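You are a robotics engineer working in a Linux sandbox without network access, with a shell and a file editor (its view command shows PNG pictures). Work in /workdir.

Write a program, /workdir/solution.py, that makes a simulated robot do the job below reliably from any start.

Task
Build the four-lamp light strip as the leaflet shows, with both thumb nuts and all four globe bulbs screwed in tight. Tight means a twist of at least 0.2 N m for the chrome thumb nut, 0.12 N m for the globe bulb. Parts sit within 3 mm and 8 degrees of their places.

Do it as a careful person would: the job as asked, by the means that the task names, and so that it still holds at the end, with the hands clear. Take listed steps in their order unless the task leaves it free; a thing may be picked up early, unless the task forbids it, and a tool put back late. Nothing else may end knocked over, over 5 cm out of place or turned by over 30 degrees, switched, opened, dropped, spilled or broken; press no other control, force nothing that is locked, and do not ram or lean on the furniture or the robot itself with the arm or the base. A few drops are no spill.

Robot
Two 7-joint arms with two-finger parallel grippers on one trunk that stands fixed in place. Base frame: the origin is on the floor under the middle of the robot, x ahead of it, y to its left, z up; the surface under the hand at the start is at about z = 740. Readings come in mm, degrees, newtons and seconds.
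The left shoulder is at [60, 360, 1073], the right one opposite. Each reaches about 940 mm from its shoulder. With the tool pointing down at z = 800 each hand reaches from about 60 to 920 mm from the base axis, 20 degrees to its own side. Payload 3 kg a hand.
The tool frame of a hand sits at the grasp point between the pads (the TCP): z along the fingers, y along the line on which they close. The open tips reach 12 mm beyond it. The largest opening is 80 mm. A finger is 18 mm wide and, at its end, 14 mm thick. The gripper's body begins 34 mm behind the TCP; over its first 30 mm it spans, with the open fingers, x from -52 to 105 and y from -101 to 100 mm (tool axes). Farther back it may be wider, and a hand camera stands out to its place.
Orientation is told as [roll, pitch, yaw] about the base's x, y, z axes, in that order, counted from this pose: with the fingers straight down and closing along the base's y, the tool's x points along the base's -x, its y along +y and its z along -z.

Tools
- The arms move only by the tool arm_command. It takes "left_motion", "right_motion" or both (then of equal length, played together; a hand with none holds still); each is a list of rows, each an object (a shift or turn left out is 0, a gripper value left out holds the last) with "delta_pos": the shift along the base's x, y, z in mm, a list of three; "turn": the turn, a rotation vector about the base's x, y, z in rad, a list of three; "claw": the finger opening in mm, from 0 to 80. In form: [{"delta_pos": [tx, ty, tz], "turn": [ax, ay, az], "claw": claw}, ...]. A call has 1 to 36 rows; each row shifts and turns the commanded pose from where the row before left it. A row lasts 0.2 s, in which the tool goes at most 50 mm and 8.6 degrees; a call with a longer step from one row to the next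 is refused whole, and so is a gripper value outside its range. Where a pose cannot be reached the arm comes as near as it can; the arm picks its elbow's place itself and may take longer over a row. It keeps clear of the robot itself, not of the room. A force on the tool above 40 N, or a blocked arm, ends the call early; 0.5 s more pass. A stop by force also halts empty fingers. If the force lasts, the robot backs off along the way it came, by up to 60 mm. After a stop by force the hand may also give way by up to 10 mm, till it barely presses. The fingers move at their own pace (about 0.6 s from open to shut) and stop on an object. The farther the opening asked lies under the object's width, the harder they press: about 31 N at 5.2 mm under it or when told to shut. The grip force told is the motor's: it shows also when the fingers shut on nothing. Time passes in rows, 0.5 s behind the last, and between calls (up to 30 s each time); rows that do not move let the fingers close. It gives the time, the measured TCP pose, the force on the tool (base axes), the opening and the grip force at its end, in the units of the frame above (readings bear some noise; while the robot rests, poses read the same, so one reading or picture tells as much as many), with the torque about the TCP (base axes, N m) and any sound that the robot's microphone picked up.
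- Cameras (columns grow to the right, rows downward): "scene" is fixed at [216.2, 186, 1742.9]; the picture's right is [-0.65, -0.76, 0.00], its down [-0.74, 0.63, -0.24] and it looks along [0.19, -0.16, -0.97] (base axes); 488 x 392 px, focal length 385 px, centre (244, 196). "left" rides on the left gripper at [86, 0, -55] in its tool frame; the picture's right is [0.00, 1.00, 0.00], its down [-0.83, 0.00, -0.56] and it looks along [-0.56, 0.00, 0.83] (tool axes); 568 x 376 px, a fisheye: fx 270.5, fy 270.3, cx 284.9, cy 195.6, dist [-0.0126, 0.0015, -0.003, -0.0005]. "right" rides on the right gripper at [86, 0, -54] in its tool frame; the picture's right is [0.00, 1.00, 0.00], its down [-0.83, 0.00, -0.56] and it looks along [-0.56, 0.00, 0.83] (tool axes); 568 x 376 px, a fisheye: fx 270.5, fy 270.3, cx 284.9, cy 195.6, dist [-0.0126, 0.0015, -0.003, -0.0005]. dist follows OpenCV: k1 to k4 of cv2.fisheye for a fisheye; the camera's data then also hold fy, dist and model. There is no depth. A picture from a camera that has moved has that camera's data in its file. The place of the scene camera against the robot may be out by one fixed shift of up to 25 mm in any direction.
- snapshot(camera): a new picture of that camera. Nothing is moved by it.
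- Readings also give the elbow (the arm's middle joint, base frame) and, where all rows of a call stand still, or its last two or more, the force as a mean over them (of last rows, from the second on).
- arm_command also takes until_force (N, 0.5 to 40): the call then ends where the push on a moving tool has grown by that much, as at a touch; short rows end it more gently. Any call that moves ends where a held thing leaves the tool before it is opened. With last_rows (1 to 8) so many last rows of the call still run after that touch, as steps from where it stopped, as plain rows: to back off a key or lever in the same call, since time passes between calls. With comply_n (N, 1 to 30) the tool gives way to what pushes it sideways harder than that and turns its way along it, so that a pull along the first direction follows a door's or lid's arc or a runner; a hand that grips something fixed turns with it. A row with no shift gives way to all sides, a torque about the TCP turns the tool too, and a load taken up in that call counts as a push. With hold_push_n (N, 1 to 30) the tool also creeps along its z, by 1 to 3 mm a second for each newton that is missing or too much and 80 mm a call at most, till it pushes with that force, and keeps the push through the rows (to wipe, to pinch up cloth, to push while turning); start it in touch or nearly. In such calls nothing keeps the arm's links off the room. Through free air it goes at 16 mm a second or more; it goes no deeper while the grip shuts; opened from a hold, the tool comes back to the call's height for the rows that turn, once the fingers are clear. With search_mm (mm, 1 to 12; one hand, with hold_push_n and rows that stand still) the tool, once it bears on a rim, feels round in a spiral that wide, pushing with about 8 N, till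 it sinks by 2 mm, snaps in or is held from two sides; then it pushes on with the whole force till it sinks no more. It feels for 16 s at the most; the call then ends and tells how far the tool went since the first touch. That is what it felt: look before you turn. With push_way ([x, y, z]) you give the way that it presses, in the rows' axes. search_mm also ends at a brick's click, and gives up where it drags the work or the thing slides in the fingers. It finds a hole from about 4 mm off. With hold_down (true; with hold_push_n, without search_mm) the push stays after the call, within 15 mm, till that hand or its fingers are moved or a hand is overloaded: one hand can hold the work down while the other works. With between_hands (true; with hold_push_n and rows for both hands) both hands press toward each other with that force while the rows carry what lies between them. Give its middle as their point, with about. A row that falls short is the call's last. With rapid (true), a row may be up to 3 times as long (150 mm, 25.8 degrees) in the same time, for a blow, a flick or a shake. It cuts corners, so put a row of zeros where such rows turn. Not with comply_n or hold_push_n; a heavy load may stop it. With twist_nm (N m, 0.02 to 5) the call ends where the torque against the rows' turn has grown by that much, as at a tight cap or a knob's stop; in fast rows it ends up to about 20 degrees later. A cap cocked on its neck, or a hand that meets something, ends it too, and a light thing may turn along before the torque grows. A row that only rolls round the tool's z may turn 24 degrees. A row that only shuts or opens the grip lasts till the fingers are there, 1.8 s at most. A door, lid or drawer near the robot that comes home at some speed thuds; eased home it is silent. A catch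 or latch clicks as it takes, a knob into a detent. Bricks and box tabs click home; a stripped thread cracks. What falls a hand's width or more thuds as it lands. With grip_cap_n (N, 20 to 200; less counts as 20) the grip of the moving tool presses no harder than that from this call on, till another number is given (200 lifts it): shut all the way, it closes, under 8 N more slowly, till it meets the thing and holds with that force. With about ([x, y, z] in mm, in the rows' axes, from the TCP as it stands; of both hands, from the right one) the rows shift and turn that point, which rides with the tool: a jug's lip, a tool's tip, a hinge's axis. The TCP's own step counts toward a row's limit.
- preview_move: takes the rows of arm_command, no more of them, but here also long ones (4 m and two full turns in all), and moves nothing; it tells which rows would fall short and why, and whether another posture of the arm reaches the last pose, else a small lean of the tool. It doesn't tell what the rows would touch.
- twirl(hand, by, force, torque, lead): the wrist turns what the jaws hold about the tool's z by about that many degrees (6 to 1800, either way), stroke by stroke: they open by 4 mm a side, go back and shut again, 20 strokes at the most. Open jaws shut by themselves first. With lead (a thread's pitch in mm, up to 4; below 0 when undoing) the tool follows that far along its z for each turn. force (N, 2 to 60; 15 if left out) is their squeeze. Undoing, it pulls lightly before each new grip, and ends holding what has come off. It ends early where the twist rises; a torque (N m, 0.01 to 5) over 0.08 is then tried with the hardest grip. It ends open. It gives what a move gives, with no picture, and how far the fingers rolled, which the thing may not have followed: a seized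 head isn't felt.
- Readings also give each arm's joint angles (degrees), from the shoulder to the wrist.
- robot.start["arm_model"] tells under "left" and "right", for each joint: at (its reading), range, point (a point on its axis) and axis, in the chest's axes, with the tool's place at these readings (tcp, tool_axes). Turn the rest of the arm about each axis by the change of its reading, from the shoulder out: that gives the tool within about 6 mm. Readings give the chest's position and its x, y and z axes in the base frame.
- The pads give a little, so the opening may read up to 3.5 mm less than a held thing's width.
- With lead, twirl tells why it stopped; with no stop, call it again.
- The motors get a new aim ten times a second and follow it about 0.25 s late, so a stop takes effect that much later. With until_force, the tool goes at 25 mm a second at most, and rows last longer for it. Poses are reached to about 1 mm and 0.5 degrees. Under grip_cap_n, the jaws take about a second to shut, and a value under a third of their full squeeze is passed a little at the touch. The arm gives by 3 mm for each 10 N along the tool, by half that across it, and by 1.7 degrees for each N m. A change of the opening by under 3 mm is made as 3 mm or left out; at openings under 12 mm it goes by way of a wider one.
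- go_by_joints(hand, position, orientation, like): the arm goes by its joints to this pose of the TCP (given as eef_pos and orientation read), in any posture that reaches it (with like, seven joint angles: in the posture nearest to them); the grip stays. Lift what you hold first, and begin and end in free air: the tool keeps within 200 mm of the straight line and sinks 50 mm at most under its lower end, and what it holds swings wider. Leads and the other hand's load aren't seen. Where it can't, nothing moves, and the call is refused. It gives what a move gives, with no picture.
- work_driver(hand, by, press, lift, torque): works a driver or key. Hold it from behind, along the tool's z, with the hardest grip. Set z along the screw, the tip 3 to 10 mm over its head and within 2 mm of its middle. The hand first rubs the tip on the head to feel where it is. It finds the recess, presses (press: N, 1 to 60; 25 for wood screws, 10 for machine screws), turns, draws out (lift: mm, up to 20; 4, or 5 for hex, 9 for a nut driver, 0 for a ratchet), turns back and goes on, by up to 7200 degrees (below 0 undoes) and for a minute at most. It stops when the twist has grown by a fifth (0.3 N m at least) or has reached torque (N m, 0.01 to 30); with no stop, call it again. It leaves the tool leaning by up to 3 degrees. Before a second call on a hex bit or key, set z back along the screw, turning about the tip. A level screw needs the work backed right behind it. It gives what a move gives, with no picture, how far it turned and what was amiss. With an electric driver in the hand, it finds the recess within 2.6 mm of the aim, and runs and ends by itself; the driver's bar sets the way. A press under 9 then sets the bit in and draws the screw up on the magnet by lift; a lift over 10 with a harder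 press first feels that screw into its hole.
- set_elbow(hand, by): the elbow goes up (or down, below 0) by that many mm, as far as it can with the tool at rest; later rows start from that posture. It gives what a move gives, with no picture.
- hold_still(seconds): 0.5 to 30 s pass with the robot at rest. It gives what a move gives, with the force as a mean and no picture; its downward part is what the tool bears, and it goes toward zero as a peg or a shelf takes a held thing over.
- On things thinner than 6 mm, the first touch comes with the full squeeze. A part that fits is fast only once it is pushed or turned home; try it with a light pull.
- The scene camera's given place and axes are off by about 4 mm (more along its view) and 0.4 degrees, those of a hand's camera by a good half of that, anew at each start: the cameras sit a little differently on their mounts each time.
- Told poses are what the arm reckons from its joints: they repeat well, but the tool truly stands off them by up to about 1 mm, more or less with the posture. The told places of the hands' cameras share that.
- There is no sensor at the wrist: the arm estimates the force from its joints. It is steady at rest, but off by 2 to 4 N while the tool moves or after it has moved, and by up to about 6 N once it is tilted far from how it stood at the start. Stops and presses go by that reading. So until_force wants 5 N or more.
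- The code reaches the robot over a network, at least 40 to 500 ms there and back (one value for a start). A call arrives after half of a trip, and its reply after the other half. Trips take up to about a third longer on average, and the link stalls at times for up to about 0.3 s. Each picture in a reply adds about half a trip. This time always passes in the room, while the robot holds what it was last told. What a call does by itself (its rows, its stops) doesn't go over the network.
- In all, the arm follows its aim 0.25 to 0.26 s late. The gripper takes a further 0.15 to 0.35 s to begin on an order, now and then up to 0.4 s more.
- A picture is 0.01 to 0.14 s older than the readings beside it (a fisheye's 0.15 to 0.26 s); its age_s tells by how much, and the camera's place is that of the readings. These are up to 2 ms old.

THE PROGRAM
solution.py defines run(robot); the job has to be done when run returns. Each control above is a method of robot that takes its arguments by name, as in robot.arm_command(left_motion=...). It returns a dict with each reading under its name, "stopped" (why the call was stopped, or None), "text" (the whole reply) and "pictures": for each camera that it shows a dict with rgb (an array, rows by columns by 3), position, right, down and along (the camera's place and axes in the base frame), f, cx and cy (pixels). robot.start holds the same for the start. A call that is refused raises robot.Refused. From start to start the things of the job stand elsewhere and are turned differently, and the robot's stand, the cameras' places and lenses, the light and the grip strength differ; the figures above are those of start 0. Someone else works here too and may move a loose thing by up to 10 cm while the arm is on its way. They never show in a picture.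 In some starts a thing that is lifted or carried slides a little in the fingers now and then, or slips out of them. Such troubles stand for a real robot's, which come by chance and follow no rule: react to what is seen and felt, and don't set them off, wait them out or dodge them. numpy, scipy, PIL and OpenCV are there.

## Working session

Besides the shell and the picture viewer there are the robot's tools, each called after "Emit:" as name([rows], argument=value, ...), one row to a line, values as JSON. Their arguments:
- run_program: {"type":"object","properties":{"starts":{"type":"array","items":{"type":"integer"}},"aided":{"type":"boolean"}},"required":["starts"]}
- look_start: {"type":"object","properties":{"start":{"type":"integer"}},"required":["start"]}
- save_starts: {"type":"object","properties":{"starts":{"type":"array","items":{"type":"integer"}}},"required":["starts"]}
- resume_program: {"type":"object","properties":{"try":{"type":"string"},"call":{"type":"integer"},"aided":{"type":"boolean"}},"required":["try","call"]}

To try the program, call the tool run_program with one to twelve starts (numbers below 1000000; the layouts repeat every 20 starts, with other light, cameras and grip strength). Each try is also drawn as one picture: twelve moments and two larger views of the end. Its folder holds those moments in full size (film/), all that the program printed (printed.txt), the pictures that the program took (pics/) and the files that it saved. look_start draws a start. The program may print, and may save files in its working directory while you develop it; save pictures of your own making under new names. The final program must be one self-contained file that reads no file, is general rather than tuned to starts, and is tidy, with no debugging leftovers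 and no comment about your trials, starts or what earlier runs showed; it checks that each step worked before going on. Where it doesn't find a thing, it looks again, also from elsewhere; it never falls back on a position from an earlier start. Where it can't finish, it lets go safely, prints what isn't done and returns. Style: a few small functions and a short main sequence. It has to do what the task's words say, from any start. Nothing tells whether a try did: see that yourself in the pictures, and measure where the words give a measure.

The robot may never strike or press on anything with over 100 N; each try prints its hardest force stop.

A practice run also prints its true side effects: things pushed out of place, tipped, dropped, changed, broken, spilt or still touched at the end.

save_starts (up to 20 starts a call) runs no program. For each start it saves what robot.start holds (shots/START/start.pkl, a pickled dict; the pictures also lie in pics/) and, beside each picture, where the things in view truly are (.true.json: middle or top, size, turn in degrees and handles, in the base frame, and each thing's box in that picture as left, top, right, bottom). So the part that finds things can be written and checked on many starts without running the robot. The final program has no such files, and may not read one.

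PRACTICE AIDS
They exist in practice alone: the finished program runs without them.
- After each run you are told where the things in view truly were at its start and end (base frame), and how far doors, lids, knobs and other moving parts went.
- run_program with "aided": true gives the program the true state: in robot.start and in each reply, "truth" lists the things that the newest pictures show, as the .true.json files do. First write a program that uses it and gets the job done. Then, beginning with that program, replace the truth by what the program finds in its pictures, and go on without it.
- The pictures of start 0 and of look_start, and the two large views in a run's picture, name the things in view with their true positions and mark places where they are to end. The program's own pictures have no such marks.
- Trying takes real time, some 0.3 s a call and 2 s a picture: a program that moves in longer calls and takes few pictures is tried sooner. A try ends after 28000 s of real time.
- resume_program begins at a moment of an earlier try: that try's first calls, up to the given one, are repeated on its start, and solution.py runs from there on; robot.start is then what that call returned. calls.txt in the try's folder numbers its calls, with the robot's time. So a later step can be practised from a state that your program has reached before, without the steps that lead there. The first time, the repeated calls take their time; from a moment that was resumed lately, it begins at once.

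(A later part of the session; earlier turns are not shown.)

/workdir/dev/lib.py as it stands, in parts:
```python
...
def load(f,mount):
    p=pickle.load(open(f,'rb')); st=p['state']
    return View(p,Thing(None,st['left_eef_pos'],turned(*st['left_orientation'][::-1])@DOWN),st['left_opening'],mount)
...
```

```bash
cd /workdir; grep -n "tilted\|reply\|handiest\|DONE\|DROPPED" runs/026_start2/log.txt | tail -42 | cut -c1-260; tail -5 runs/026_start2/calls.txt | cut -c1-300
```

```text
116: 254.8   handiest 15 (array([485.71, -55.81, 772.7 ]), array([34.91,  0.  , -0.2 ]), 27) 6.3
126: 270.2 DONE spacer -105.0 real 136s
127: 270.2   handiest 12 (array([333.72,  84.77, 768.94]), array([0., 0., 0.]), 34) 13.9
135: 289.9 DROPPED ('spacer', 105.0) share 0.0 tilt 35
142: 299.9   handiest 0 (array([280.76,  80.9 , 751.75]), array([8.38, 0.  , 0.  ]), 30) 6.5
151: 343.4   tilted [392.67 500.71 792.58] [15.   62.11  0.  ] [-37.4  39.   17.2 116.  -13.   89.9   5.4] elbow [ 282.   498.1 1269. ]
160: 360.6   handiest 12 (array([400.81, 502.77, 756.94]), array([0., 0., 0.]), 34) 82.7
168: 389.3   handiest 17 (array([485.59, 154.53, 772.8 ]), array([-34.79,  -0.2 ,   0.1 ]), 27) 6.4
178: 409.7 DONE spacer 105.0 real 251s
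179: 409.7   handiest 0 (array([573.59,  49.34, 766.94]), array([-90.,   0.,   0.]), 76) 9.7
187: 428.6 DROPPED ('cover', 0.0) share 0.0 tilt 0
194: 441.0   handiest 0 (array([572.7 ,  49.65, 766.94]), array([-90.07,   0.  ,   0.  ]), 76) 8.7
202: 483.7   handiest 1 (array([485.56,  49.68, 772.9 ]), array([89.74,  0.1 , -0.1 ]), 69) 6.8
215: 526.6 DONE cover 0.0 real 257s
216: 526.6   handiest 14 (array([396.84,  14.45, 765.94]), array([30.,  0.,  0.]), 43) 11.1
224: 555.3 DROPPED ('thumb nut', -105.0) share 0.4 tilt 20
231: 566.5   handiest 12 (array([427.49, -15.88, 765.94]), array([0., 0., 0.]), 43) 3.2
239: 599.4   handiest 6 (array([486.34, -55.5 , 799.2 ]), array([-1.31, -0.  ,  0.2 ]), 36) 7.6
246: 609.5 DONE thumb nut -105.0 real 144s
247: 613.0   handiest 10 (array([397.37,  84.75, 765.94]), array([-30.,   0.,   0.]), 43) 11.5
255: 631.5 DROPPED ('thumb nut', 105.0) share 0.4 tilt 20
262: 641.8   handiest 12 (array([427.91, 115.35, 765.94]), array([0., 0., 0.]), 43) 3.5
270: 674.0   handiest 19 (array([486.17, 154.67, 799.4 ]), array([-5.18,  0.2 , -0.2 ]), 36) 7.4
277: 682.9 DONE thumb nut 105.0 real 128s
281: 688.5   handiest 10 (array([397.86, -55.94, 770.94]), array([-30.,   0.,   0.]), 52) 9.4
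289: 708.7 DROPPED ('sleeve', -52.5) share 0.4 tilt 35
299: 737.7   handiest 9 (array([397.25,   2.  , 766.08]), array([1.61, 0.  , 0.  ]), np.float64(35.3)) 26.7
319: 801.7   handiest 0 (array([398.98, 502.87, 754.29]), array([-124.87,    0.  ,    0.  ]), 48) 100.0
328: 826.2   tilted [385.64 498.83 793.62] [15.   54.66  0.  ] [ 38.6  57.1 -57.9 121.6  32.5  89.8 -35.9] elbow [ 330.   234.  1207.8]
340: 857.2   handiest 12 (array([401.03, 502.3 , 758.94]), array([0., 0., 0.]), 52) 81.5
348: 872.2   handiest 18 (array([485.94,  -3.55, 798.3 ]), array([37.43, -0.  , -0.1 ]), 45) 8.4
462:1048.9   handiest 12 (array([400.21, 502.13, 758.94]), array([0., 0., 0.]), 52) 81.1
470:1064.8   handiest 16 (array([484.59,  -2.6 , 798.2 ]), array([-31.44,  -0.  ,   0.1 ]), 45) 8.3
480:1086.1 DONE sleeve -52.5 real 862s
484:1090.2   handiest 10 (array([397.11, 154.52, 770.94]), array([-30.,   0.,   0.]), 52) 9.4
492:1108.6 DROPPED ('sleeve', 52.5) share 0.0 tilt 0
502:1141.3   handiest 0 (array([366.44, 142.09, 765.53]), array([22.86,  0.  ,  0.  ]), 48) 27.1
511:1166.7   tilted [385.9  498.9  794.02] [15.   54.89  0.  ] [  99.5  -59.2 -120.1  120.4  -40.9   97.    30.5] elbow [ 179.1  637.  1199.1]
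523:1199.4   handiest 12 (array([396.07, 501.33, 758.94]), array([0., 0., 0.]), 52) 80.8
531:1216.1   handiest 20 (array([484.03, 102.19, 798.  ]), array([29.2, -0. ,  0.1]), 45) 7.5
541:1236.0 DONE sleeve 52.5 real 223s
542:1240.1   reply [486.3 -98.9 854.3] 44.1 left hand out of reach, approached as far as the arm can: row 6 (row 6: joint 1 at its end (1 is at the shoulder); short by 9.0 mm and 1.0 degrees)
605 1236.1 s snapshot
606 1238.1 s arm_command
607 1240.1 s arm_command
608 1242.4 s arm_command
609 1243.8 s arm_command
```

View /workdir/runs/026_start3/film.png

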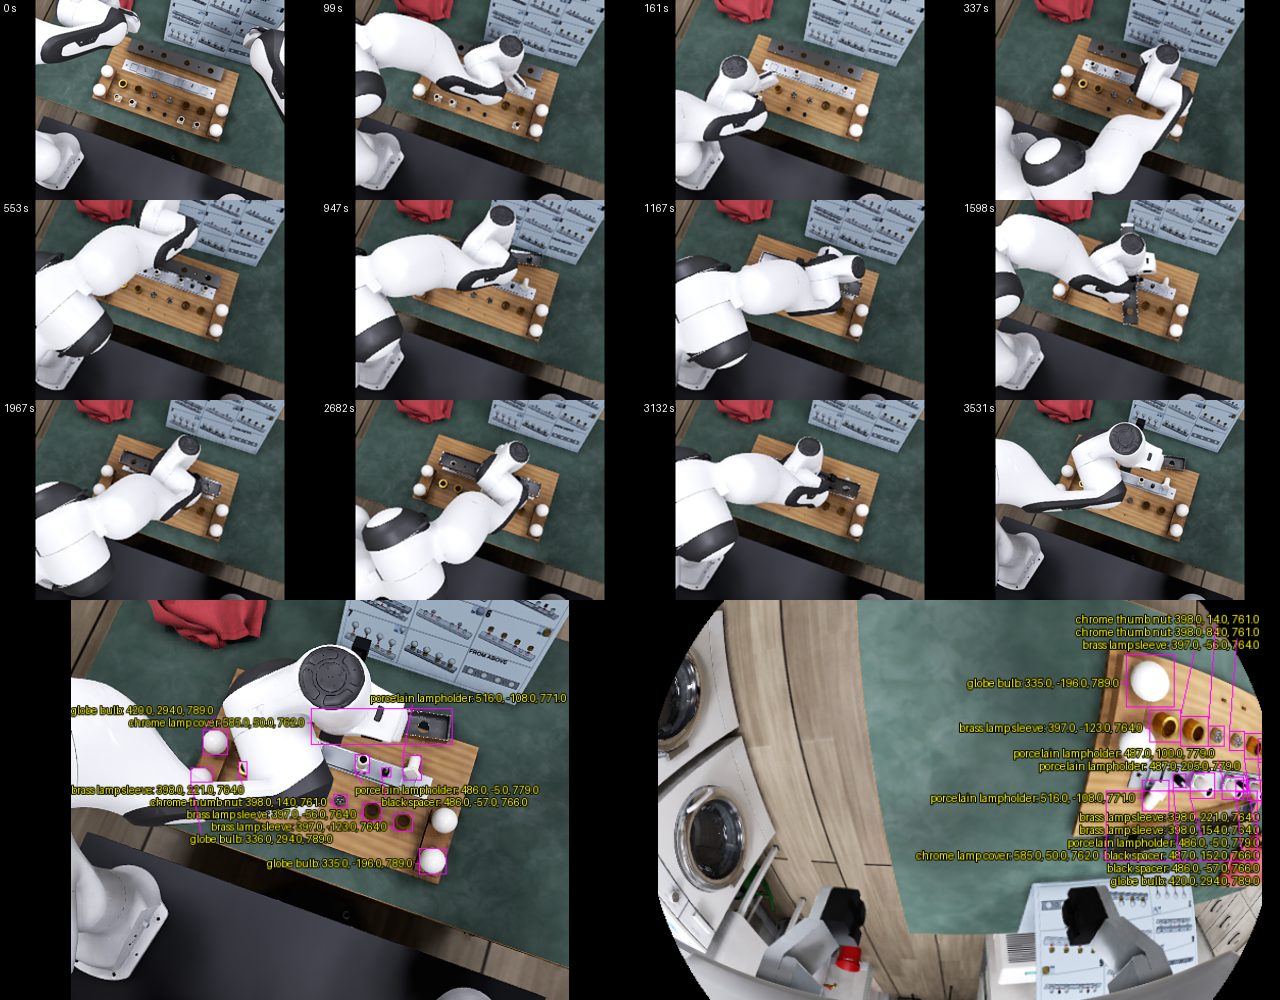

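```bash
cd /workdir; sed -n 344,372p runs/026_start2/log.txt | cut -c1-250; echo ...; sed -n 445,480p runs/026_start2/log.txt | cut -c1-250
```

```text
 866.8 look 92 [400.9 501.9 786. ] [-0.1  0.   0. ] cmd [400.72 501.83 786.24] [ 0.    0.   -0.04]
 866.8   measure True sleeve [400.76 501.93 738.94] yaw -37.38 tilt 0.0 [0.63 1.  ] TRUE [400.0, 501.0, 752.0] foot 740.0 yaw -52.0 tilt 0
 870.6   lower 758.9 True [401.  502.1 759.3] F [2.  1.4 0.4] 
 872.2   hold 33.1 [ 0.24  0.02 20.36]
 872.2   handiest 18 (array([485.94,  -3.55, 798.3 ]), array([37.43, -0.  , -0.1 ]), 45) 8.4
 884.5 look 93 [486.9  -3.  837.6] [-0.1 -0.1 37.2] cmd [486.32  -3.33 837.42] [37.34 -0.04 -0.1 ]
 884.5   follow back pan [485.52  50.13 750.94] yaw 90.00 tilt 0.0
 884.5   grasp [ 0.26  0.21 19.73] axis [  0.01  -0.1  -57.3 ] sleeve [486.61  -3.   817.87] yaw -0.18 tilt 0.1 [0.77 0.77] TRUE [486.0, -3.0, 830.0] foot 818.0 yaw -15.0 tilt 0
 884.5   seat sleeve [486.05  -2.75 777.94] yaw 90.00 tilt 0.0
 888.2   lower 795.2 False [487.3  -2.7 820.9] F [ 1.2  0.9 -0.4] stopped in row 4 (left hand): the force on the tool changed by as much as was asked; the commanded pose now li
 889.6   lower 795.2 False [487.   -2.3 820.5] F [1.7 2.  0.3] stopped in row 3 (left hand): the force on the tool changed by as much as was asked; the commanded pose now li
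 891.5 look 94 [486.9  -1.9 836.5] [-0.1 -0.1 37.2] cmd [486.37  -2.73 836.67] [37.38  0.01 -0.1 ]
 891.5   follow back pan [485.35  50.   750.94] yaw 89.97 tilt 0.0
 891.5   grasp [ 0.24  0.3  20.02] axis [ -0.03  -0.08 -57.3 ] sleeve [486.58  -1.82 816.48] yaw -0.18 tilt 0.1 [0.56 0.76] TRUE [486.0, -2.0, 829.0] foot 816.0 yaw -16.0 tilt 4
 891.5   seat sleeve [485.86  -2.81 777.94] yaw 89.97 tilt 0.0
 896.0   lower 795.5 False [488.1  -2.1 809.8] F [ 1.8  0.8 -0.3] stopped in row 9 (left hand): the force on the tool changed by as much as was asked; the commanded pose now li
 897.3   lower 795.5 False [488.1  -2.2 809.4] F [1.3 0.7 0.2] stopped in row 3 (left hand): the force on the tool changed by as much as was asked; the commanded pose now li
 899.4 look 95 [487.4  -2.2 836.9] [-0.1 -0.1 37.6] cmd [487.    -2.88 836.96] [37.36 -0.03 -0.08]
 899.4   follow back pan [485.47  50.11 750.94] yaw 89.99 tilt 0.0
 899.4   grasp [ 0.25  0.19 20.93] axis [ -0.06  -0.07 -57.3 ] sleeve [487.13  -2.21 815.97] yaw 0.22 tilt 0.1 [0.34 0.73] TRUE [486.0, -3.0, 828.0] foot 812.0 yaw -31.0 tilt 12
 899.4   seat sleeve [486.05  -2.82 777.94] yaw 89.99 tilt 0.0
 903.0   lower 796.4 False [486.2  -2.5 824.4] F [1.3 1.3 0.6] stopped in row 4 (left hand): the force on the tool changed by as much as was asked; the commanded pose now li
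 904.2   lower 796.4 False [486.   -2.5 824.5] F [1.1 1.7 0.6] stopped in row 3 (left hand): the force on the tool changed by as much as was asked; the commanded pose now li
 905.9 look 96 [485.7  -2.5 837.7] [-0.1 -0.1 37.6] cmd [485.54  -2.81 837.87] [37.38 -0.06 -0.07]
 905.9   follow back pan [485.5   50.   750.94] yaw 89.99 tilt 0.0
 905.9   grasp [ 0.27  0.1  21.33] axis [ -0.08  -0.06 -57.3 ] sleeve [485.48  -2.59 816.37] yaw 0.22 tilt 0.0 [0.33 0.74] TRUE [484.0, -3.0, 829.0] foot 813.0 yaw -31.0 tilt 12
 905.9   seat sleeve [486.11  -2.94 777.94] yaw 89.99 tilt 0.0
 909.5   lower 796.8 False [487.   -1.6 824.4] F [1.4 2.2 0.2] stopped in row 4 (left hand): the force on the tool changed by as much as was asked; the commanded pose now li
 910.7   lower 796.8 False [487.5  -1.6 824.3] F [1.4 1.5 0.6] stopped in row 3 (left hand): the force on the tool changed by as much as was asked; the commanded pose now li
...
 997.4 look 109 [487.7   0.9 838.6] [-0.1 -0.2 37.8] cmd [487.45   0.19 837.97] [37.66 -0.22  0.07]
 997.4   follow back pan [486.28  50.15 750.94] yaw 90.35 tilt 0.0
 997.4   grasp [ 0.56 -0.14 21.09] axis [ -0.23   0.07 -57.3 ] sleeve [487.43   0.46 817.51] yaw 0.42 tilt 0.2 [0.39 0.75] TRUE [486.0, 0.0, 830.0] foot 815.0 yaw -30.0 tilt 10
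 997.4   seat sleeve [487.11  -2.69 777.94] yaw 90.35 tilt 0.0
1001.3   lower 796.5 False [488.2  -4.7 824.1] F [ 1.7  0.5 -0.2] stopped in row 4 (left hand): the force on the tool changed by as much as was asked; the commanded pose now li
1002.5   lower 796.5 False [489.1  -4.6 823.8] F [2.  1.8 0.1] stopped in row 3 (left hand): the force on the tool changed by as much as was asked; the commanded pose now li
1004.2   inserted False
1019.6   lower 759.1 False [401.8 502.5 762.1] F [2.3 0.6 0. ] stopped in row 10 (left hand): the force on the tool changed by as much as was asked; the commanded pose now l
1026.8 look 110 [441.8 564.7 881.3] [ 0.2 15.   0.2] cmd [441.5  564.88 881.08] [ 0.08 15.    0.08]
1029.2 look 111 [441.5 434.9 880.9] [ 0.2 15.   0.2] cmd [441.38 434.96 880.92] [ 0.08 15.    0.08]
1033.5 look 112 [401.6 459.8 881.1] [  0.1  15.  -89.9] cmd [401.42 459.92 881.  ] [-89.96  15.     0.04]
1033.5   search 6s [('0.79', 'sleeve [400.64 501.8  738.77] yaw 1.08 tilt 1.3'), ('0.16', 'sleeve [394.8  490.93 767.32] yaw -0.15 tilt 2.3'), ('0.12', 'sleeve [393.08 515.06 770.52] yaw -0.16 tilt 3.4')]
1033.5   search 4s [('0.79', 'sleeve [400.13 501.8  738.81] yaw 1.79 tilt 1.5')]
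1033.5 FOUND AGAIN sleeve [400.31 502.05 738.94] yaw 1.79 tilt 0.0 TRUE [400.0, 502.0, 752.0] foot 740.0 yaw -68.0 tilt 0
1048.9 look 113 [486.6  -3.8 855.1] [0. 0. 0.] cmd [486.9   -3.22 855.  ] [0. 0. 0.]
1048.9   follow back pan [485.57  50.11 750.94] yaw 90.27 tilt 0.0
1048.9   sight lampholder [485.09  -2.94 754.94] yaw 0.58 tilt 0.0 TRUE [485.0, -3.0, 779.0] foot 756.0 yaw -90.0 tilt 0
1048.9   handiest 12 (array([400.21, 502.13, 758.94]), array([0., 0., 0.]), 52) 81.1
1055.8 look 114 [399.6 502.5 827.1] [0.1 0.  0. ] cmd [399.97 502.28 827.18] [0.   0.   0.04]
1055.8   follow back pan [485.52  50.22 750.94] yaw 90.23 tilt 0.0
1055.8   measure True sleeve [400.51 502.31 738.94] yaw 1.66 tilt 0.0 [0.64 1.  ] TRUE [400.0, 502.0, 752.0] foot 740.0 yaw -68.0 tilt 0
1059.0 look 115 [399.8 501.8 785.9] [0.1 0.  0. ] cmd [400.51 502.31 786.24] [0.   0.   0.04]
1059.0   measure True sleeve [400.07 502.5  738.94] yaw 1.66 tilt 0.0 [0.68 1.  ] TRUE [400.0, 502.0, 752.0] foot 740.0 yaw -68.0 tilt 0
1063.0   lower 758.9 True [399.7 502.1 759.2] F [ 1.2  1.5 -0.6] 
1064.8   hold 31.0 [-0.47 -0.02 20.26]
1064.8   handiest 16 (array([484.59,  -2.6 , 798.2 ]), array([-31.44,  -0.  ,   0.1 ]), 45) 8.3
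1077.0 look 116 [485.6  -1.9 837.5] [ -0.3   0.  -31.4] cmd [485.6  -1.9 837.5] [-31.4   0.   -0.3]
1077.0   follow back pan [485.48  50.02 750.94] yaw 90.17 tilt 0.0
1077.0   grasp [-0.44 -0.11 20.23] axis [  0.01   0.09 -57.3 ] sleeve [485.86  -2.31 817.27] yaw -29.74 tilt 0.4 [0.76 0.74] TRUE [486.0, -2.0, 830.0] foot 818.0 yaw -99.0 tilt 0
1077.0   seat sleeve [484.94  -2.92 777.94] yaw 90.17 tilt 0.0
1082.3   lower 795.7 False [484.6  -3.1 798.1] F [ 1.6  0.1 -1. ] stopped in row 11 (left hand): the force on the tool changed by as much as was asked; the commanded pose now l
1082.3   inserted True
1086.1 look 117 [484.2  -3.1 853.1] [  0.3   0.1 -31.7] cmd [484.61  -2.62 853.1 ] [-31.49   0.01   0.09]
1086.1   follow back pan [485.29  50.05 750.94] yaw 90.17 tilt 0.0
1086.1   measure True sleeve [484.87  -3.37 777.94] yaw -30.04 tilt 0.0 [0.63 0.82] TRUE [485.0, -4.0, 791.0] foot 779.0 yaw -99.0 tilt 0
1086.1 DONE sleeve -52.5 real 862s
```

```bash
cd /workdir; n=$(grep -n "DROPPED ('cover'" runs/026_start3/log.txt | cut -d: -f1); sed -n "$((n-8)),$((n+50))p" runs/026_start3/log.txt | cut -c1-250
```

```text
 526.7   handiest 0 (array([572.09,  49.47, 767.02]), array([-90.05,   0.  ,   0.  ]), 76) 9.6
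 534.0 look 57 [573.4  48.7 837.1] [ -0.1   0.1 -89.8] cmd [573.4  48.7 837.1] [-89.8   0.1  -0.1]
 534.0   follow back pan [484.73  49.7  751.02] yaw 89.92 tilt 0.0
 534.0   measure True cover [572.72  49.73 751.02] yaw 89.90 tilt 0.0 [0.7  0.71] TRUE [573.0, 50.0, 762.0] foot 752.0 yaw -90.0 tilt 0
 537.0 look 58 [572.5  50.  796.3] [ -0.1   0.1 -89.7] cmd [572.72  49.73 795.92] [-89.8   0.1  -0.1]
 537.0   measure True cover [572.95  49.78 751.02] yaw 89.93 tilt 0.0 [0.74 0.51] TRUE [573.0, 50.0, 762.0] foot 752.0 yaw -90.0 tilt 0
 540.7   lower 767.0 True [573.2  49.5 767.1] F [-0.5 -0.8  0.6] 
 542.4   hold 58.1 [ 0.15  0.02 16.18]
 547.3 DROPPED ('cover', 0.0) share 0.4 tilt 0
 552.6 look 59 [560.  115.9 880.9] [ 0.  14.8 -0.4] cmd [560.   115.7  880.97] [-0.16 14.92  0.  ]
 554.9 look 60 [559.8 -14.5 881.4] [ 0.2 14.8  0.2] cmd [559.92 -14.46 881.17] [ 0.08 14.92  0.08]
 559.1 look 61 [519.5  10.3 881.5] [ -0.1  15.  -90. ] cmd [519.8   10.46 881.21] [-90.    15.    -0.04]
 559.1   search 30s [('0.70', 'cover [536.7   50.45 752.83] yaw 89.99 tilt 3.5'), ('0.30', 'cover [538.95  25.91 750.9 ] yaw 90.45 tilt 5.3'), ('0.16', 'cover [597.82  32.92 765.48] yaw 89.94 tilt 3.6')]
 559.1   search 8s [('0.70', 'cover [536.7   50.45 752.83] yaw 89.99 tilt 3.5'), ('0.28', 'cover [537.58  25.79 752.87] yaw 90.41 tilt 2.7')]
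 559.1 FOUND AGAIN cover [536.7   50.45 752.83] yaw 89.99 tilt 3.5 TRUE [538.0, 51.0, 765.0] foot 752.0 yaw -90.0 tilt 4
 559.1   handiest 0 (array([537.68,  50.45, 768.8 ]), array([-90.01,   0.  ,   0.  ]), 76) 2.4
 592.5 look 62 [538.   50.5 840.9] [ -0.1   0.2 -90.2] cmd [537.81  50.47 840.7 ] [-90.09   0.08  -0.04]
 592.5   follow back pan [484.88  49.87 751.02] yaw 89.86 tilt 0.0
 592.5   measure True cover [536.98  50.68 752.83] yaw 89.94 tilt 3.5 [0.73 0.72] TRUE [538.0, 51.0, 765.0] foot 752.0 yaw -90.0 tilt 4
 595.4 look 63 [537.5  50.6 799.8] [ -0.1   0.2 -90.2] cmd [537.96  50.69 799.57] [-90.09   0.08  -0.04]
 595.4   measure True cover [537.04  50.55 752.83] yaw 89.93 tilt 3.5 [0.67 0.52] TRUE [538.0, 51.0, 765.0] foot 752.0 yaw -90.0 tilt 4
 599.3   lower 768.8 True [537.7  50.  769.2] F [-0.5 -0.4  0.9] 
 601.1   hold 58.7 [ 0.39 -0.62 16.47]
 601.1   handiest 1 (array([485.24,  50.33, 773.5 ]), array([89.75,  0.23,  3.43]), 69) 6.9
 610.8 look 64 [485.8  50.  833.6] [ 3.6  0.3 89.5] cmd [485.47  50.2  833.54] [89.65  0.26  3.5 ]
 610.8   follow back pan [484.23  49.69 751.02] yaw 89.99 tilt 0.0
 610.8   grasp [-1.04 -0.33 16.52] axis [  6.42   3.39 -56.84] cover [485.1   50.96 817.09] yaw -90.31 tilt 6.1 [0.39 0.28] TRUE [485.0, 51.0, 828.0] foot 787.0 yaw 89.0 tilt 9
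 610.8   seat cover [484.23  49.69 757.02] yaw 89.99 tilt 0.0
 620.4   exact 89.78 [ 3.4  6.5 89.6] [485.   50.  824.7]
 622.6   lower 801.5 True [485.6  50.9 801.9] F [-0.1 -1.1 -0.4] 
 626.5   wobble [488.6  51.  799.3] [-1.5 -0.9 -1. ] [-0.06 -0.05 -0.22] stopped in row 16 (left hand): the force on the tool changed
 627.6   lower 771.0 False [488.7  51.  799.4] F [-1.1 -0.5 -2. ] stopped in row 3 (left hand): the force on the tool changed by as much as was asked; the commanded pose now li
 628.7   lower 771.0 False [488.8  51.  799.3] F [-0.9 -0.8 -1.5] stopped in row 2 (left hand): the force on the tool changed by as much as was asked; the commanded pose now li
 630.9 look 65 [489.   50.5 833.4] [ 3.   6.1 91. ] cmd [488.6   51.   833.54] [89.41  6.44  3.41]
 630.9   follow back pan [484.47  49.29 751.02] yaw 90.00 tilt 0.0
 630.9   grasp [-1.26 -0.03 17.35] axis [  6.26   3.36 -56.86] cover [488.14  49.9  816.04] yaw -89.27 tilt 0.4 [0.67 0.28] TRUE [489.0, 50.0, 828.0] foot 816.0 yaw 91.0 tilt 3
 630.9   seat cover [484.47  49.29 757.02] yaw 90.00 tilt 0.0
 647.2   exact -269.70 [ 3.1  5.9 90.3] [489.   50.5 822.9]
 649.4   lower 802.4 True [488.8  50.8 799.8] F [-0.5 -0.7 -0.8] 
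 652.6   wobble [489.3  50.3 799.6] [-0.5  0.2 -2. ] [-0.13 -0.05 -0.13] stopped in row 13 (left hand): the force on the tool changed
 653.7   lower 771.9 False [489.8  50.3 799.7] F [-0.8  0.  -2.6] stopped in row 2 (left hand): the force on the tool changed by as much as was asked; the commanded pose now li
 654.8   lower 771.9 False [489.9  50.2 799.6] F [-0.9  0.  -1.8] stopped in row 2 (left hand): the force on the tool changed by as much as was asked; the commanded pose now li
 657.0 look 66 [489.6  50.3 834.7] [ 3.   5.8 90.6] cmd [489.3   50.3  834.38] [-271.09    6.27    3.38]
 657.0   follow back pan [484.45  49.43 751.02] yaw 89.95 tilt 0.0
 657.0   grasp [-1.27 -0.06 17.29] axis [  5.97   3.3  -56.89] cover [488.76  49.81 817.39] yaw -89.61 tilt 0.4 [0.67 0.28] TRUE [489.0, 50.0, 829.0] foot 817.0 yaw 90.0 tilt 3
 657.0   seat cover [484.45  49.43 757.02] yaw 89.95 tilt 0.0
 664.6   exact -269.80 [ 3.1  5.5 90.1] [485.4  49.8 825.8]
 666.8   lower 802.3 True [485.   49.7 802.2] F [ 0.5 -1.1 -0.7] 
 673.8   wobble [485.9  49.9 787.9] [1.2 2.2 2.6] [-0.32 -0.13  0.09] 
 674.9   lower 771.8 False [485.4  49.9 788.2] F [-0.2  1.2  0. ] stopped in row 3 (left hand): the force on the tool changed by as much as was asked; the commanded pose now li
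 676.0   lower 771.8 False [485.9  49.8 788. ] F [ 0.1  0.2 -0.3] stopped in row 3 (left hand): the force on the tool changed by as much as was asked; the commanded pose now li
 678.4 look 67 [484.6  49.8 833.7] [ 2.7  5.5 90.1] cmd [484.59  49.97 834.32] [-271.81    5.98    3.32]
 678.4   follow back pan [484.32  49.2  751.02] yaw 89.95 tilt 0.0
 678.4   grasp [ 0.2   0.07 17.2 ] axis [  0.63   3.27 -57.2 ] cover [483.72  47.96 816.62] yaw -89.89 tilt 4.9 [0.64 0.32] TRUE [484.0, 49.0, 828.0] foot 798.0 yaw 90.0 tilt 6
 678.4   seat cover [484.32  49.2  757.02] yaw 89.95 tilt 0.0
 694.9   exact 89.95 [ 2.7  0.3 90. ] [485.   50.1 823.4]
 697.1   lower 802.2 True [485.4  49.9 801.4] F [ 0.5 -2.   0.6] 
 704.1   wobble [486.6  49.2 788.5] [ 2.5  0.1 10.2] [ 0.19 -0.25  0.25] 
 705.3   lower 771.7 False [486.2  49.5 788.3] F [ 0.1 -0.4  0.8] stopped in row 3 (left hand): the force on the tool changed by as much as was asked; the commanded pose now li
```

```bash
cd /workdir; python3 - <<'E'
import pickle,glob,numpy as np
np.set_printoptions(precision=0,suppress=True,linewidth=170)
for r in ['022_start0','022_start1','022_start15','026_start2']:
    J=np.array([pickle.load(open(f,'rb'))['state']['left_joint angles'] for f in sorted(glob.glob(f'runs/{r}/v*.pkl'))])
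    E=np.array([pickle.load(open(f,'rb'))['state']['left_elbow'] for f in sorted(glob.glob(f'runs/{r}/v*.pkl'))])
    print(r,J.min(0),J.max(0),E.min(0),E.max(0))
    if r in('022_start0','026_start2'):
        for i in range(0,len(J),6): print('  ',i,J[i],E[i])
d=pickle.load(open('shots/0/start.pkl','rb')); print([j['range'] for j in d['arm_model']['left']['joints']] if 'joints' in d['arm_model']['left'] else d['arm_model']['left'])
E
```

```text
022_start0 [ -74.  -53.    8.   90.  -44.    9. -128.] [ 46.  44.  98. 174.  70.  91.  99.] [ -40.   88. 1253.] [ 329.  366. 1399.]
   0 [18. 18. 19. 90.  7. 91. 36.] [ 214.  283. 1350.]
   6 [  4.  17.  32. 132. -16.  35. -42.] [ 214.  306. 1356.]
   12 [ 13.  26.  26. 124. -20.  34.  25.] [ 249.  277. 1326.]
   18 [ 14.  20.  36. 126.  -1.  47.  50.] [ 215.  271. 1346.]
   24 [ 26.  35.  23. 108. -20.  41.  91.] [ 265.  225. 1289.]
   30 [ 16.  21.  30. 146. -33.  19.  75.] [ 222.  272. 1343.]
   36 [-19.  20.  40. 141. -30.  26.   2.] [ 237.  364. 1347.]
   42 [ 19.  24.  23. 139. -25.  21.  94.] [ 236.  266. 1332.]
   48 [ 36.  21.  14. 131. -10.  29.  88.] [ 199.  234. 1340.]
   54 [ 18.  12.  11. 156. -11.  12.  69.] [ 195.  300. 1364.]
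   60 [ 27.  35.  22. 108. -19.  41.  30.] [ 264.  222. 1287.]
   66 [  2.   9.  17. 147.  -6.  25.  -6.] [ 186.  332. 1373.]
   72 [  2. -10.   8. 162.   3.  28. -22.] [  83.  347. 1399.]
   78 [ 32.  31.  17. 108. -13.  42.  57.] [ 243.  218. 1303.]
022_start1 [ -74.  -52.    9.   90.  -55.   10. -129.] [ 46.  50.  98. 174.  68.  91. 103.] [ -38.   92. 1234.] [ 344.  391. 1398.]
022_start15 [ -75.  -49.    9.   90.  -46.   10. -128.] [ 46.  47.  99. 174.  67.  91.  97.] [ -38.  101. 1244.] [ 333.  375. 1398.]
026_start2 [ -55.  -58. -118.   90.  -85.    7. -202.] [160.  56.  68. 172.  74.  91. 119.] [   5.   71. 1225.] [ 338.  629. 1399.]
   0 [17. 18. 20. 90.  7. 91. 36.] [ 215.  283. 1350.]
   6 [  3.  16.  33. 132. -15.  36. -43.] [ 213.  307. 1357.]
   12 [  7.  -9.  34. 166.  14.  21.  -3.] [  73.  312. 1396.]
   18 [  8.  47.  44. 105. -44.  46. -60.] [ 323.  267. 1243.]
   24 [ 13.  12.  35. 148. -20.  23.  66.] [ 180.  284. 1367.]
   30 [ 15.  21.  30. 146. -34.  19.  76.] [ 222.  273. 1343.]
   36 [ -1.  17.  42. 132.  -2.  47.  43.] [ 213.  307. 1357.]
   42 [-36. -13.  22. 167. -26.  23. -80.] [  81.  337. 1398.]
   48 [ -6.  42.  38. 113. -41.  39. -32.] [ 325.  339. 1263.]
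   54 [ 50.  21. -13. 132.  10.  28. 119.] [ 194.  228. 1340.]
   60 [ 30.  24.  22. 116. -22.  56. -24.] [ 217.  235. 1331.]
   66 [ 12.   8.  10. 137.   5.  48.  18.] [ 181.  319. 1374.]
   72 [ 26.  22.  14. 125. -10.  34.  47.] [ 224.  258. 1336.]
   78 [ 24.  22.  16. 125. -11.  34.  48.] [ 226.  261. 1336.]
   84 [ 31.  22.   9. 126.  -6.  33.  44.] [ 217.  250. 1337.]
   90 [106.  51. -68. 121.  62.  55.   2.] [  62.   85. 1249.]
   96 [105.  53. -66. 120.  64.  54.  38.] [  64.   78. 1237.]
   102 [102.  48. -63. 121.  58.  51.  41.] [  79.   90. 1256.]
   108 [ 99.  44. -59. 122.  54.  47.  43.] [  91.  103. 1272.]
   114 [  66.  -36. -102.  156.  -69.   38.   24.] [  52.  574. 1320.]
   120 [ 128.  -45. -111.  149.  -77.   43.   53.] [ 273.  504. 1274.]
   126 [ 133.  -34. -112.  153.  -70.   33.  106.] [ 254.  454. 1318.]
   132 [  70.  -49. -111.  152.  -85.   45.   32.] [  44.  629. 1257.]
{'at': [0.22, -5.39, 3.3, 121.39, 0.36, 64.0, 3.31], 'range': [[-164.0, 164.0], [-99.0, 99.0], [-164.0, 164.0], [6.0, 174.0], [-164.0, 164.0], [-33.0, 179.0], [-209.0, 119.0]], 'point': [[60.0, 360.0, 0.0], [60.0, 360.0, 0.0], [30.3, 360.1, 314.6], [112.3, 355.1, 322.3], [492.9, 332.3, 228.1], [492.9, 332.3, 228.1], [580.7, 327.1, 121.1]], 'axis': [[0.0, 0.0, -1.0], [0.0038, 1.0, 0.0], [0.0939, -0.0004, -0.9956], [0.0611, 0.9981, 0.0054], [-0.8972, 0.0526, 0.4385], [0.0583, 0.9983, -0.0003], [0.0001, 0.0003, 1.0]], 'slides': [False, False, False, False, False, False, False], 'tcp': [580.7, 327.1, 21.1], 'tool_axes': [[-1.0, 0.0007, 0.0001], [0.0007, 1.0, -0.0003], [-0.0001, -0.0003, -1.0]]}
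```

```bash
cd /workdir; awk '$1>700 && $1<965' runs/026_start3/log.txt | grep -v "follow\|seat cover\|look " | cut -c1-215 | awk 'NR<=12 || NR>45'; grep -h "exact" runs/021_start*/log.txt runs/022_start*/log.txt | cut -c1-60 | head -30
```

```text
 704.1   wobble [486.6  49.2 788.5] [ 2.5  0.1 10.2] [ 0.19 -0.25  0.25] 
 705.3   lower 771.7 False [486.2  49.5 788.3] F [ 0.1 -0.4  0.8] stopped in row 3 (left hand): the force on the tool changed by as much as was asked; the commanded pose now li
 706.4   lower 771.7 False [485.9  49.9 788.1] F [ 0.5  0.5 -2.3] stopped in row 3 (left hand): the force on the tool changed by as much as was asked; the commanded pose now li
 708.8   grasp [ 1.59  0.1  16.83] axis [ -3.98   3.26 -57.07] cover [483.9   48.32 817.5 ] yaw -89.71 tilt 4.3 [0.64 0.36] TRUE [485.0, 50.0, 829.0] foot 801.0 yaw 90.0 tilt 5
 712.8   exact 89.48 [ 2.5 -4.4 89.5] [485.3  48.3 824.9]
 715.0   lower 801.9 True [485.1  48.4 802. ] F [-0.7 -0.4 -1.8] 
 722.0   wobble [485.7  48.2 789. ] [1.1 2.4 5.3] [-0.38 -0.07  0.11] 
 723.1   lower 771.4 False [485.7  48.1 789.2] F [ 1.2  1.8 -0.9] stopped in row 2 (left hand): the force on the tool changed by as much as was asked; the commanded pose now li
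 724.1   lower 771.4 False [485.1  48.4 789.8] F [ 1.8  0.4 -1.1] stopped in row 2 (left hand): the force on the tool changed by as much as was asked; the commanded pose now li
 726.5   grasp [ 2.55  0.3  17.54] axis [ -8.42   3.11 -56.59] cover [483.63  47.21 815.05] yaw -89.79 tilt 4.1 [0.67 0.44] TRUE [485.0, 48.0, 827.0] foot 800.0 yaw 90.0 tilt 5
 736.0   exact 89.13 [ 2.4 -8.8 88.8] [486.7  48.6 825. ]
 738.2   lower 802.7 True [486.9  48.7 801.7] F [-0.2 -0.6 -1. ] 
 839.0   grasp [ 5.61  1.43 16.87] axis [-19.06   2.4  -53.98] cover [485.47  47.97 816.91] yaw -89.62 tilt 6.1 [0.59 0.67] TRUE [487.0, 49.0, 829.0] foot 796.0 yaw 90.0 tilt 6
 843.0   exact 89.14 [  0.  -19.6  89.1] [487.3  51.1 826.2]
 845.2   lower 802.7 True [487.4  50.9 802.5] F [ 0.3  0.1 -0.7] 
 849.0   wobble [487.9  50.5 800.3] [ 0.  -0.4  0.1] [-0.1   0.1  -0.15] stopped in row 16 (left hand): the force on the tool changed
 850.2   lower 772.2 False [488.   50.4 800.3] F [-0.1 -0.3 -0.3] stopped in row 3 (left hand): the force on the tool changed by as much as was asked; the commanded pose now li
 851.3   lower 772.2 False [488.1  50.5 800.3] F [-0.5 -0.5 -2.6] stopped in row 3 (left hand): the force on the tool changed by as much as was asked; the commanded pose now li
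 853.5   grasp [ 5.62  1.23 16.8 ] axis [-19.17   2.35 -53.95] cover [486.64  51.16 817.19] yaw -90.87 tilt 2.3 [0.48 0.67] TRUE [488.0, 51.0, 829.0] foot 818.0 yaw 89.0 tilt 0
 859.4   exact 89.16 [  0.2 -19.7  89.1] [486.3  48.4 825.4]
 861.6   lower 802.7 True [487.   48.3 802.5] F [ 0.4 -0.6 -0.6] 
 865.5   wobble [487.6  47.5 800.3] [-0.6  0.4  0. ] [-0.04  0.15 -0.16] stopped in row 16 (left hand): the force on the tool changed
 866.6   lower 772.2 False [487.5  47.7 800.5] F [-0.2  0.2 -1.9] stopped in row 3 (left hand): the force on the tool changed by as much as was asked; the commanded pose now li
 867.6   lower 772.2 False [487.7  47.6 800.4] F [-0.5  0.5 -1.2] stopped in row 2 (left hand): the force on the tool changed by as much as was asked; the commanded pose now li
 869.8   grasp [ 5.57  1.36 16.77] axis [-19.27   2.19 -53.92] cover [486.65  48.02 817.23] yaw -90.67 tilt 2.2 [0.5  0.67] TRUE [488.0, 48.0, 829.0] foot 818.0 yaw 89.0 tilt 0
 873.8   exact 89.18 [  0.1 -19.7  89.3] [488.8  50.1 825.2]
 876.0   lower 802.6 True [489.   49.9 802.6] F [-1.3 -1.6 -2.6] 
 879.9   wobble [489.8  49.5 800.1] [-0.2 -0.9  1. ] [ 0.11  0.11 -0.18] stopped in row 16 (left hand): the force on the tool changed
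 881.0   lower 772.1 False [489.6  49.4 800.1] F [-0.7 -1.5 -1.5] stopped in row 3 (left hand): the force on the tool changed by as much as was asked; the commanded pose now li
 882.1   lower 772.1 False [489.7  49.4 800.1] F [-0.4 -1.2 -0.8] stopped in row 2 (left hand): the force on the tool changed by as much as was asked; the commanded pose now li
 884.2   grasp [ 5.57  1.37 16.7 ] axis [-19.25   2.08 -53.93] cover [488.51  50.1  816.9 ] yaw -90.72 tilt 2.0 [0.5  0.67] TRUE [490.0, 50.0, 829.0] foot 818.0 yaw 89.0 tilt 0
 890.0   exact 89.21 [  0.1 -19.7  89.1] [483.7  49.6 825.5]
 892.2   lower 802.6 True [484.   50.2 802.6] F [-1.  -1.  -1.8] 
 898.8   wobble [484.4  49.6 793.3] [ 0.9 -0.1  0.3] [-0.04  0.31 -0.13] stopped in row 30 (left hand): the force on the tool changed
 899.9   lower 772.1 False [484.4  49.7 793.5] F [ 0.3  0.1 -2.7] stopped in row 3 (left hand): the force on the tool changed by as much as was asked; the commanded pose now li
 901.0   lower 772.1 False [484.6  49.6 793.4] F [ 0.7 -0.8 -1.8] stopped in row 3 (left hand): the force on the tool changed by as much as was asked; the commanded pose now li
 903.4   grasp [2.51 1.17 7.8 ] axis [-18.72   2.16 -54.11] cover [483.42  50.06 826.71] yaw -90.88 tilt 2.1 [0.43 0.69] TRUE [485.0, 50.0, 829.0] foot 797.0 yaw 89.0 tilt 6
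 909.7   exact 89.56 [  0.3 -18.4  89.6] [485.9  52.9 816.1]
 911.9   lower 793.2 False [486.3  52.9 800.2] F [-0.5 -1.2  1.7] stopped in row 8 (left hand): the force on the tool changed by as much as was asked; the commanded pose now li
 913.0   lower 762.7 False [486.2  52.6 800.2] F [-0.6 -1.5  1.6] stopped in row 2 (left hand): the force on the tool changed by as much as was asked; the commanded pose now li
 914.0   lower 762.7 False [486.6  52.6 800.2] F [ 1.  -0.6  0.6] stopped in row 2 (left hand): the force on the tool changed by as much as was asked; the commanded pose now li
 916.0   grasp [ 5.19  0.86 15.72] axis [-18.43   2.22 -54.21] cover [484.91  52.48 807.84] yaw -90.53 tilt 2.1 [0.54 0.67] TRUE [486.0, 53.0, 819.0] foot 808.0 yaw 89.0 tilt 0
 921.6   exact 89.30 [  0.5 -17.9  89.2] [485.8  47.  824.3]
 923.8   lower 801.5 True [485.5  46.6 801.1] F [-0.7 -0.3 -1. ] 
 927.1   wobble [486.8  46.7 800.2] [-0.5 -0.5 -2.8] [-0.01  0.03 -0.34] stopped in row 14 (left hand): the force on the tool changed
 928.2   lower 771.0 False [487.   46.6 800. ] F [ 0.3 -0.4 -1.1] stopped in row 2 (left hand): the force on the tool changed by as much as was asked; the commanded pose now li
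 929.4   lower 771.0 False [487.1  46.6 800. ] F [-0.2 -0.6 -1.7] stopped in row 3 (left hand): the force on the tool changed by as much as was asked; the commanded pose now li
 931.5   inserted False
 944.2   lower 834.6 True [536.8  49.3 835.1] F [ 0.6 -0.9  0.4] 
 962.1   search 34s [('0.43', 'cover [597.34  64.9  747.45] yaw 100.12 tilt 2.2'), ('0.33', 'cover [605.57  46.61 740.62] yaw 101.49 tilt 3.9'), ('0.31', 'cover [590.86 106.81 746.95] yaw 99.74 tilt 1.2')]
 962.1   search 8s [('0.43', 'cover [597.07  65.88 748.18] yaw 100.10 tilt 1.8'), ('0.32', 'cover [592.34  97.53 745.59] yaw 100.00 tilt 2.1')]
 962.1 FOUND AGAIN cover [597.34  64.9  747.45] yaw 100.12 tilt 2.2 TRUE [598.0, 65.0, 762.0] foot 752.0 yaw -80.0 tilt 180
 962.1   handiest 0 (array([597.94,  64.96, 763.44]), array([-79.88,   0.  ,   0.  ]), 76) 21.5
 251.6   exact -90.29 [ -0.1   0.  -90.3] [485.   49.  825.2
 305.8   exact -89.82 [ -0.1   0.  -89.9] [484.9  47.9 823.9
 359.6   exact -90.02 [  0.1  -0.3 -90. ] [484.5  48.  823.2
 413.7   exact -90.11 [  0.    0.2 -90.1] [485.2  49.1 823.5
 467.8   exact -90.03 [  0.1  -0.1 -90. ] [485.2  49.2 823.6
 288.6   exact -90.07 [  0.   0. -90.] [484.9  49.2 824.4]
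 351.4   exact -90.19 [  0.    0.  -90.1] [485.8  48.  823. 
 414.4   exact -90.10 [  0.    0.  -90.1] [485.4  48.  823.3
 477.3   exact -90.19 [  0.   -0.1 -90.1] [485.4  48.1 822.8
 545.0   exact -90.24 [ -0.3   0.7 -90.2] [485.6  47.7 822.6
 290.6   exact -90.20 [  0.3   0.5 -90.1] [485.4  49.5 824.4
 347.2   exact -90.25 [  0.    0.1 -90.2] [484.8  49.  824.4
 404.2   exact -90.20 [  0.    0.1 -90.2] [484.6  48.5 825.3
 459.1   exact -90.21 [  0.2   0.  -90.1] [484.9  49.4 823.7
 577.1   exact -90.24 [ -0.3   0.4 -90.3] [484.7  48.9 824.1
 332.2   exact -90.21 [ -0.1   0.  -90.2] [485.4  49.3 823.3
 393.8   exact -90.04 [ -0.2   0.  -90.1] [484.7  49.5 824.4
 455.3   exact -90.10 [ -0.1   0.  -90.2] [484.8  49.4 823.1
 520.6   exact -90.03 [  0.1  -0.1 -90.1] [484.3  48.6 823.8
 581.4   exact -90.40 [  0.    0.  -90.4] [484.4  49.4 822.8
 302.0   exact -90.17 [  0.1   0.  -90.1] [484.6  49.4 824.1
 302.8   exact -90.03 [  0.6   0.3 -90.3] [485.8  48.6 824.4
 317.7   exact -90.18 [  0.4   3.4 -90.2] [486.4  48.8 823.9
 298.9   exact -90.22 [ -0.3  -0.1 -90.2] [484.8  49.3 824.6
 264.7   exact -90.06 [ -0.1   0.3 -90. ] [484.4  47.7 824.5
```

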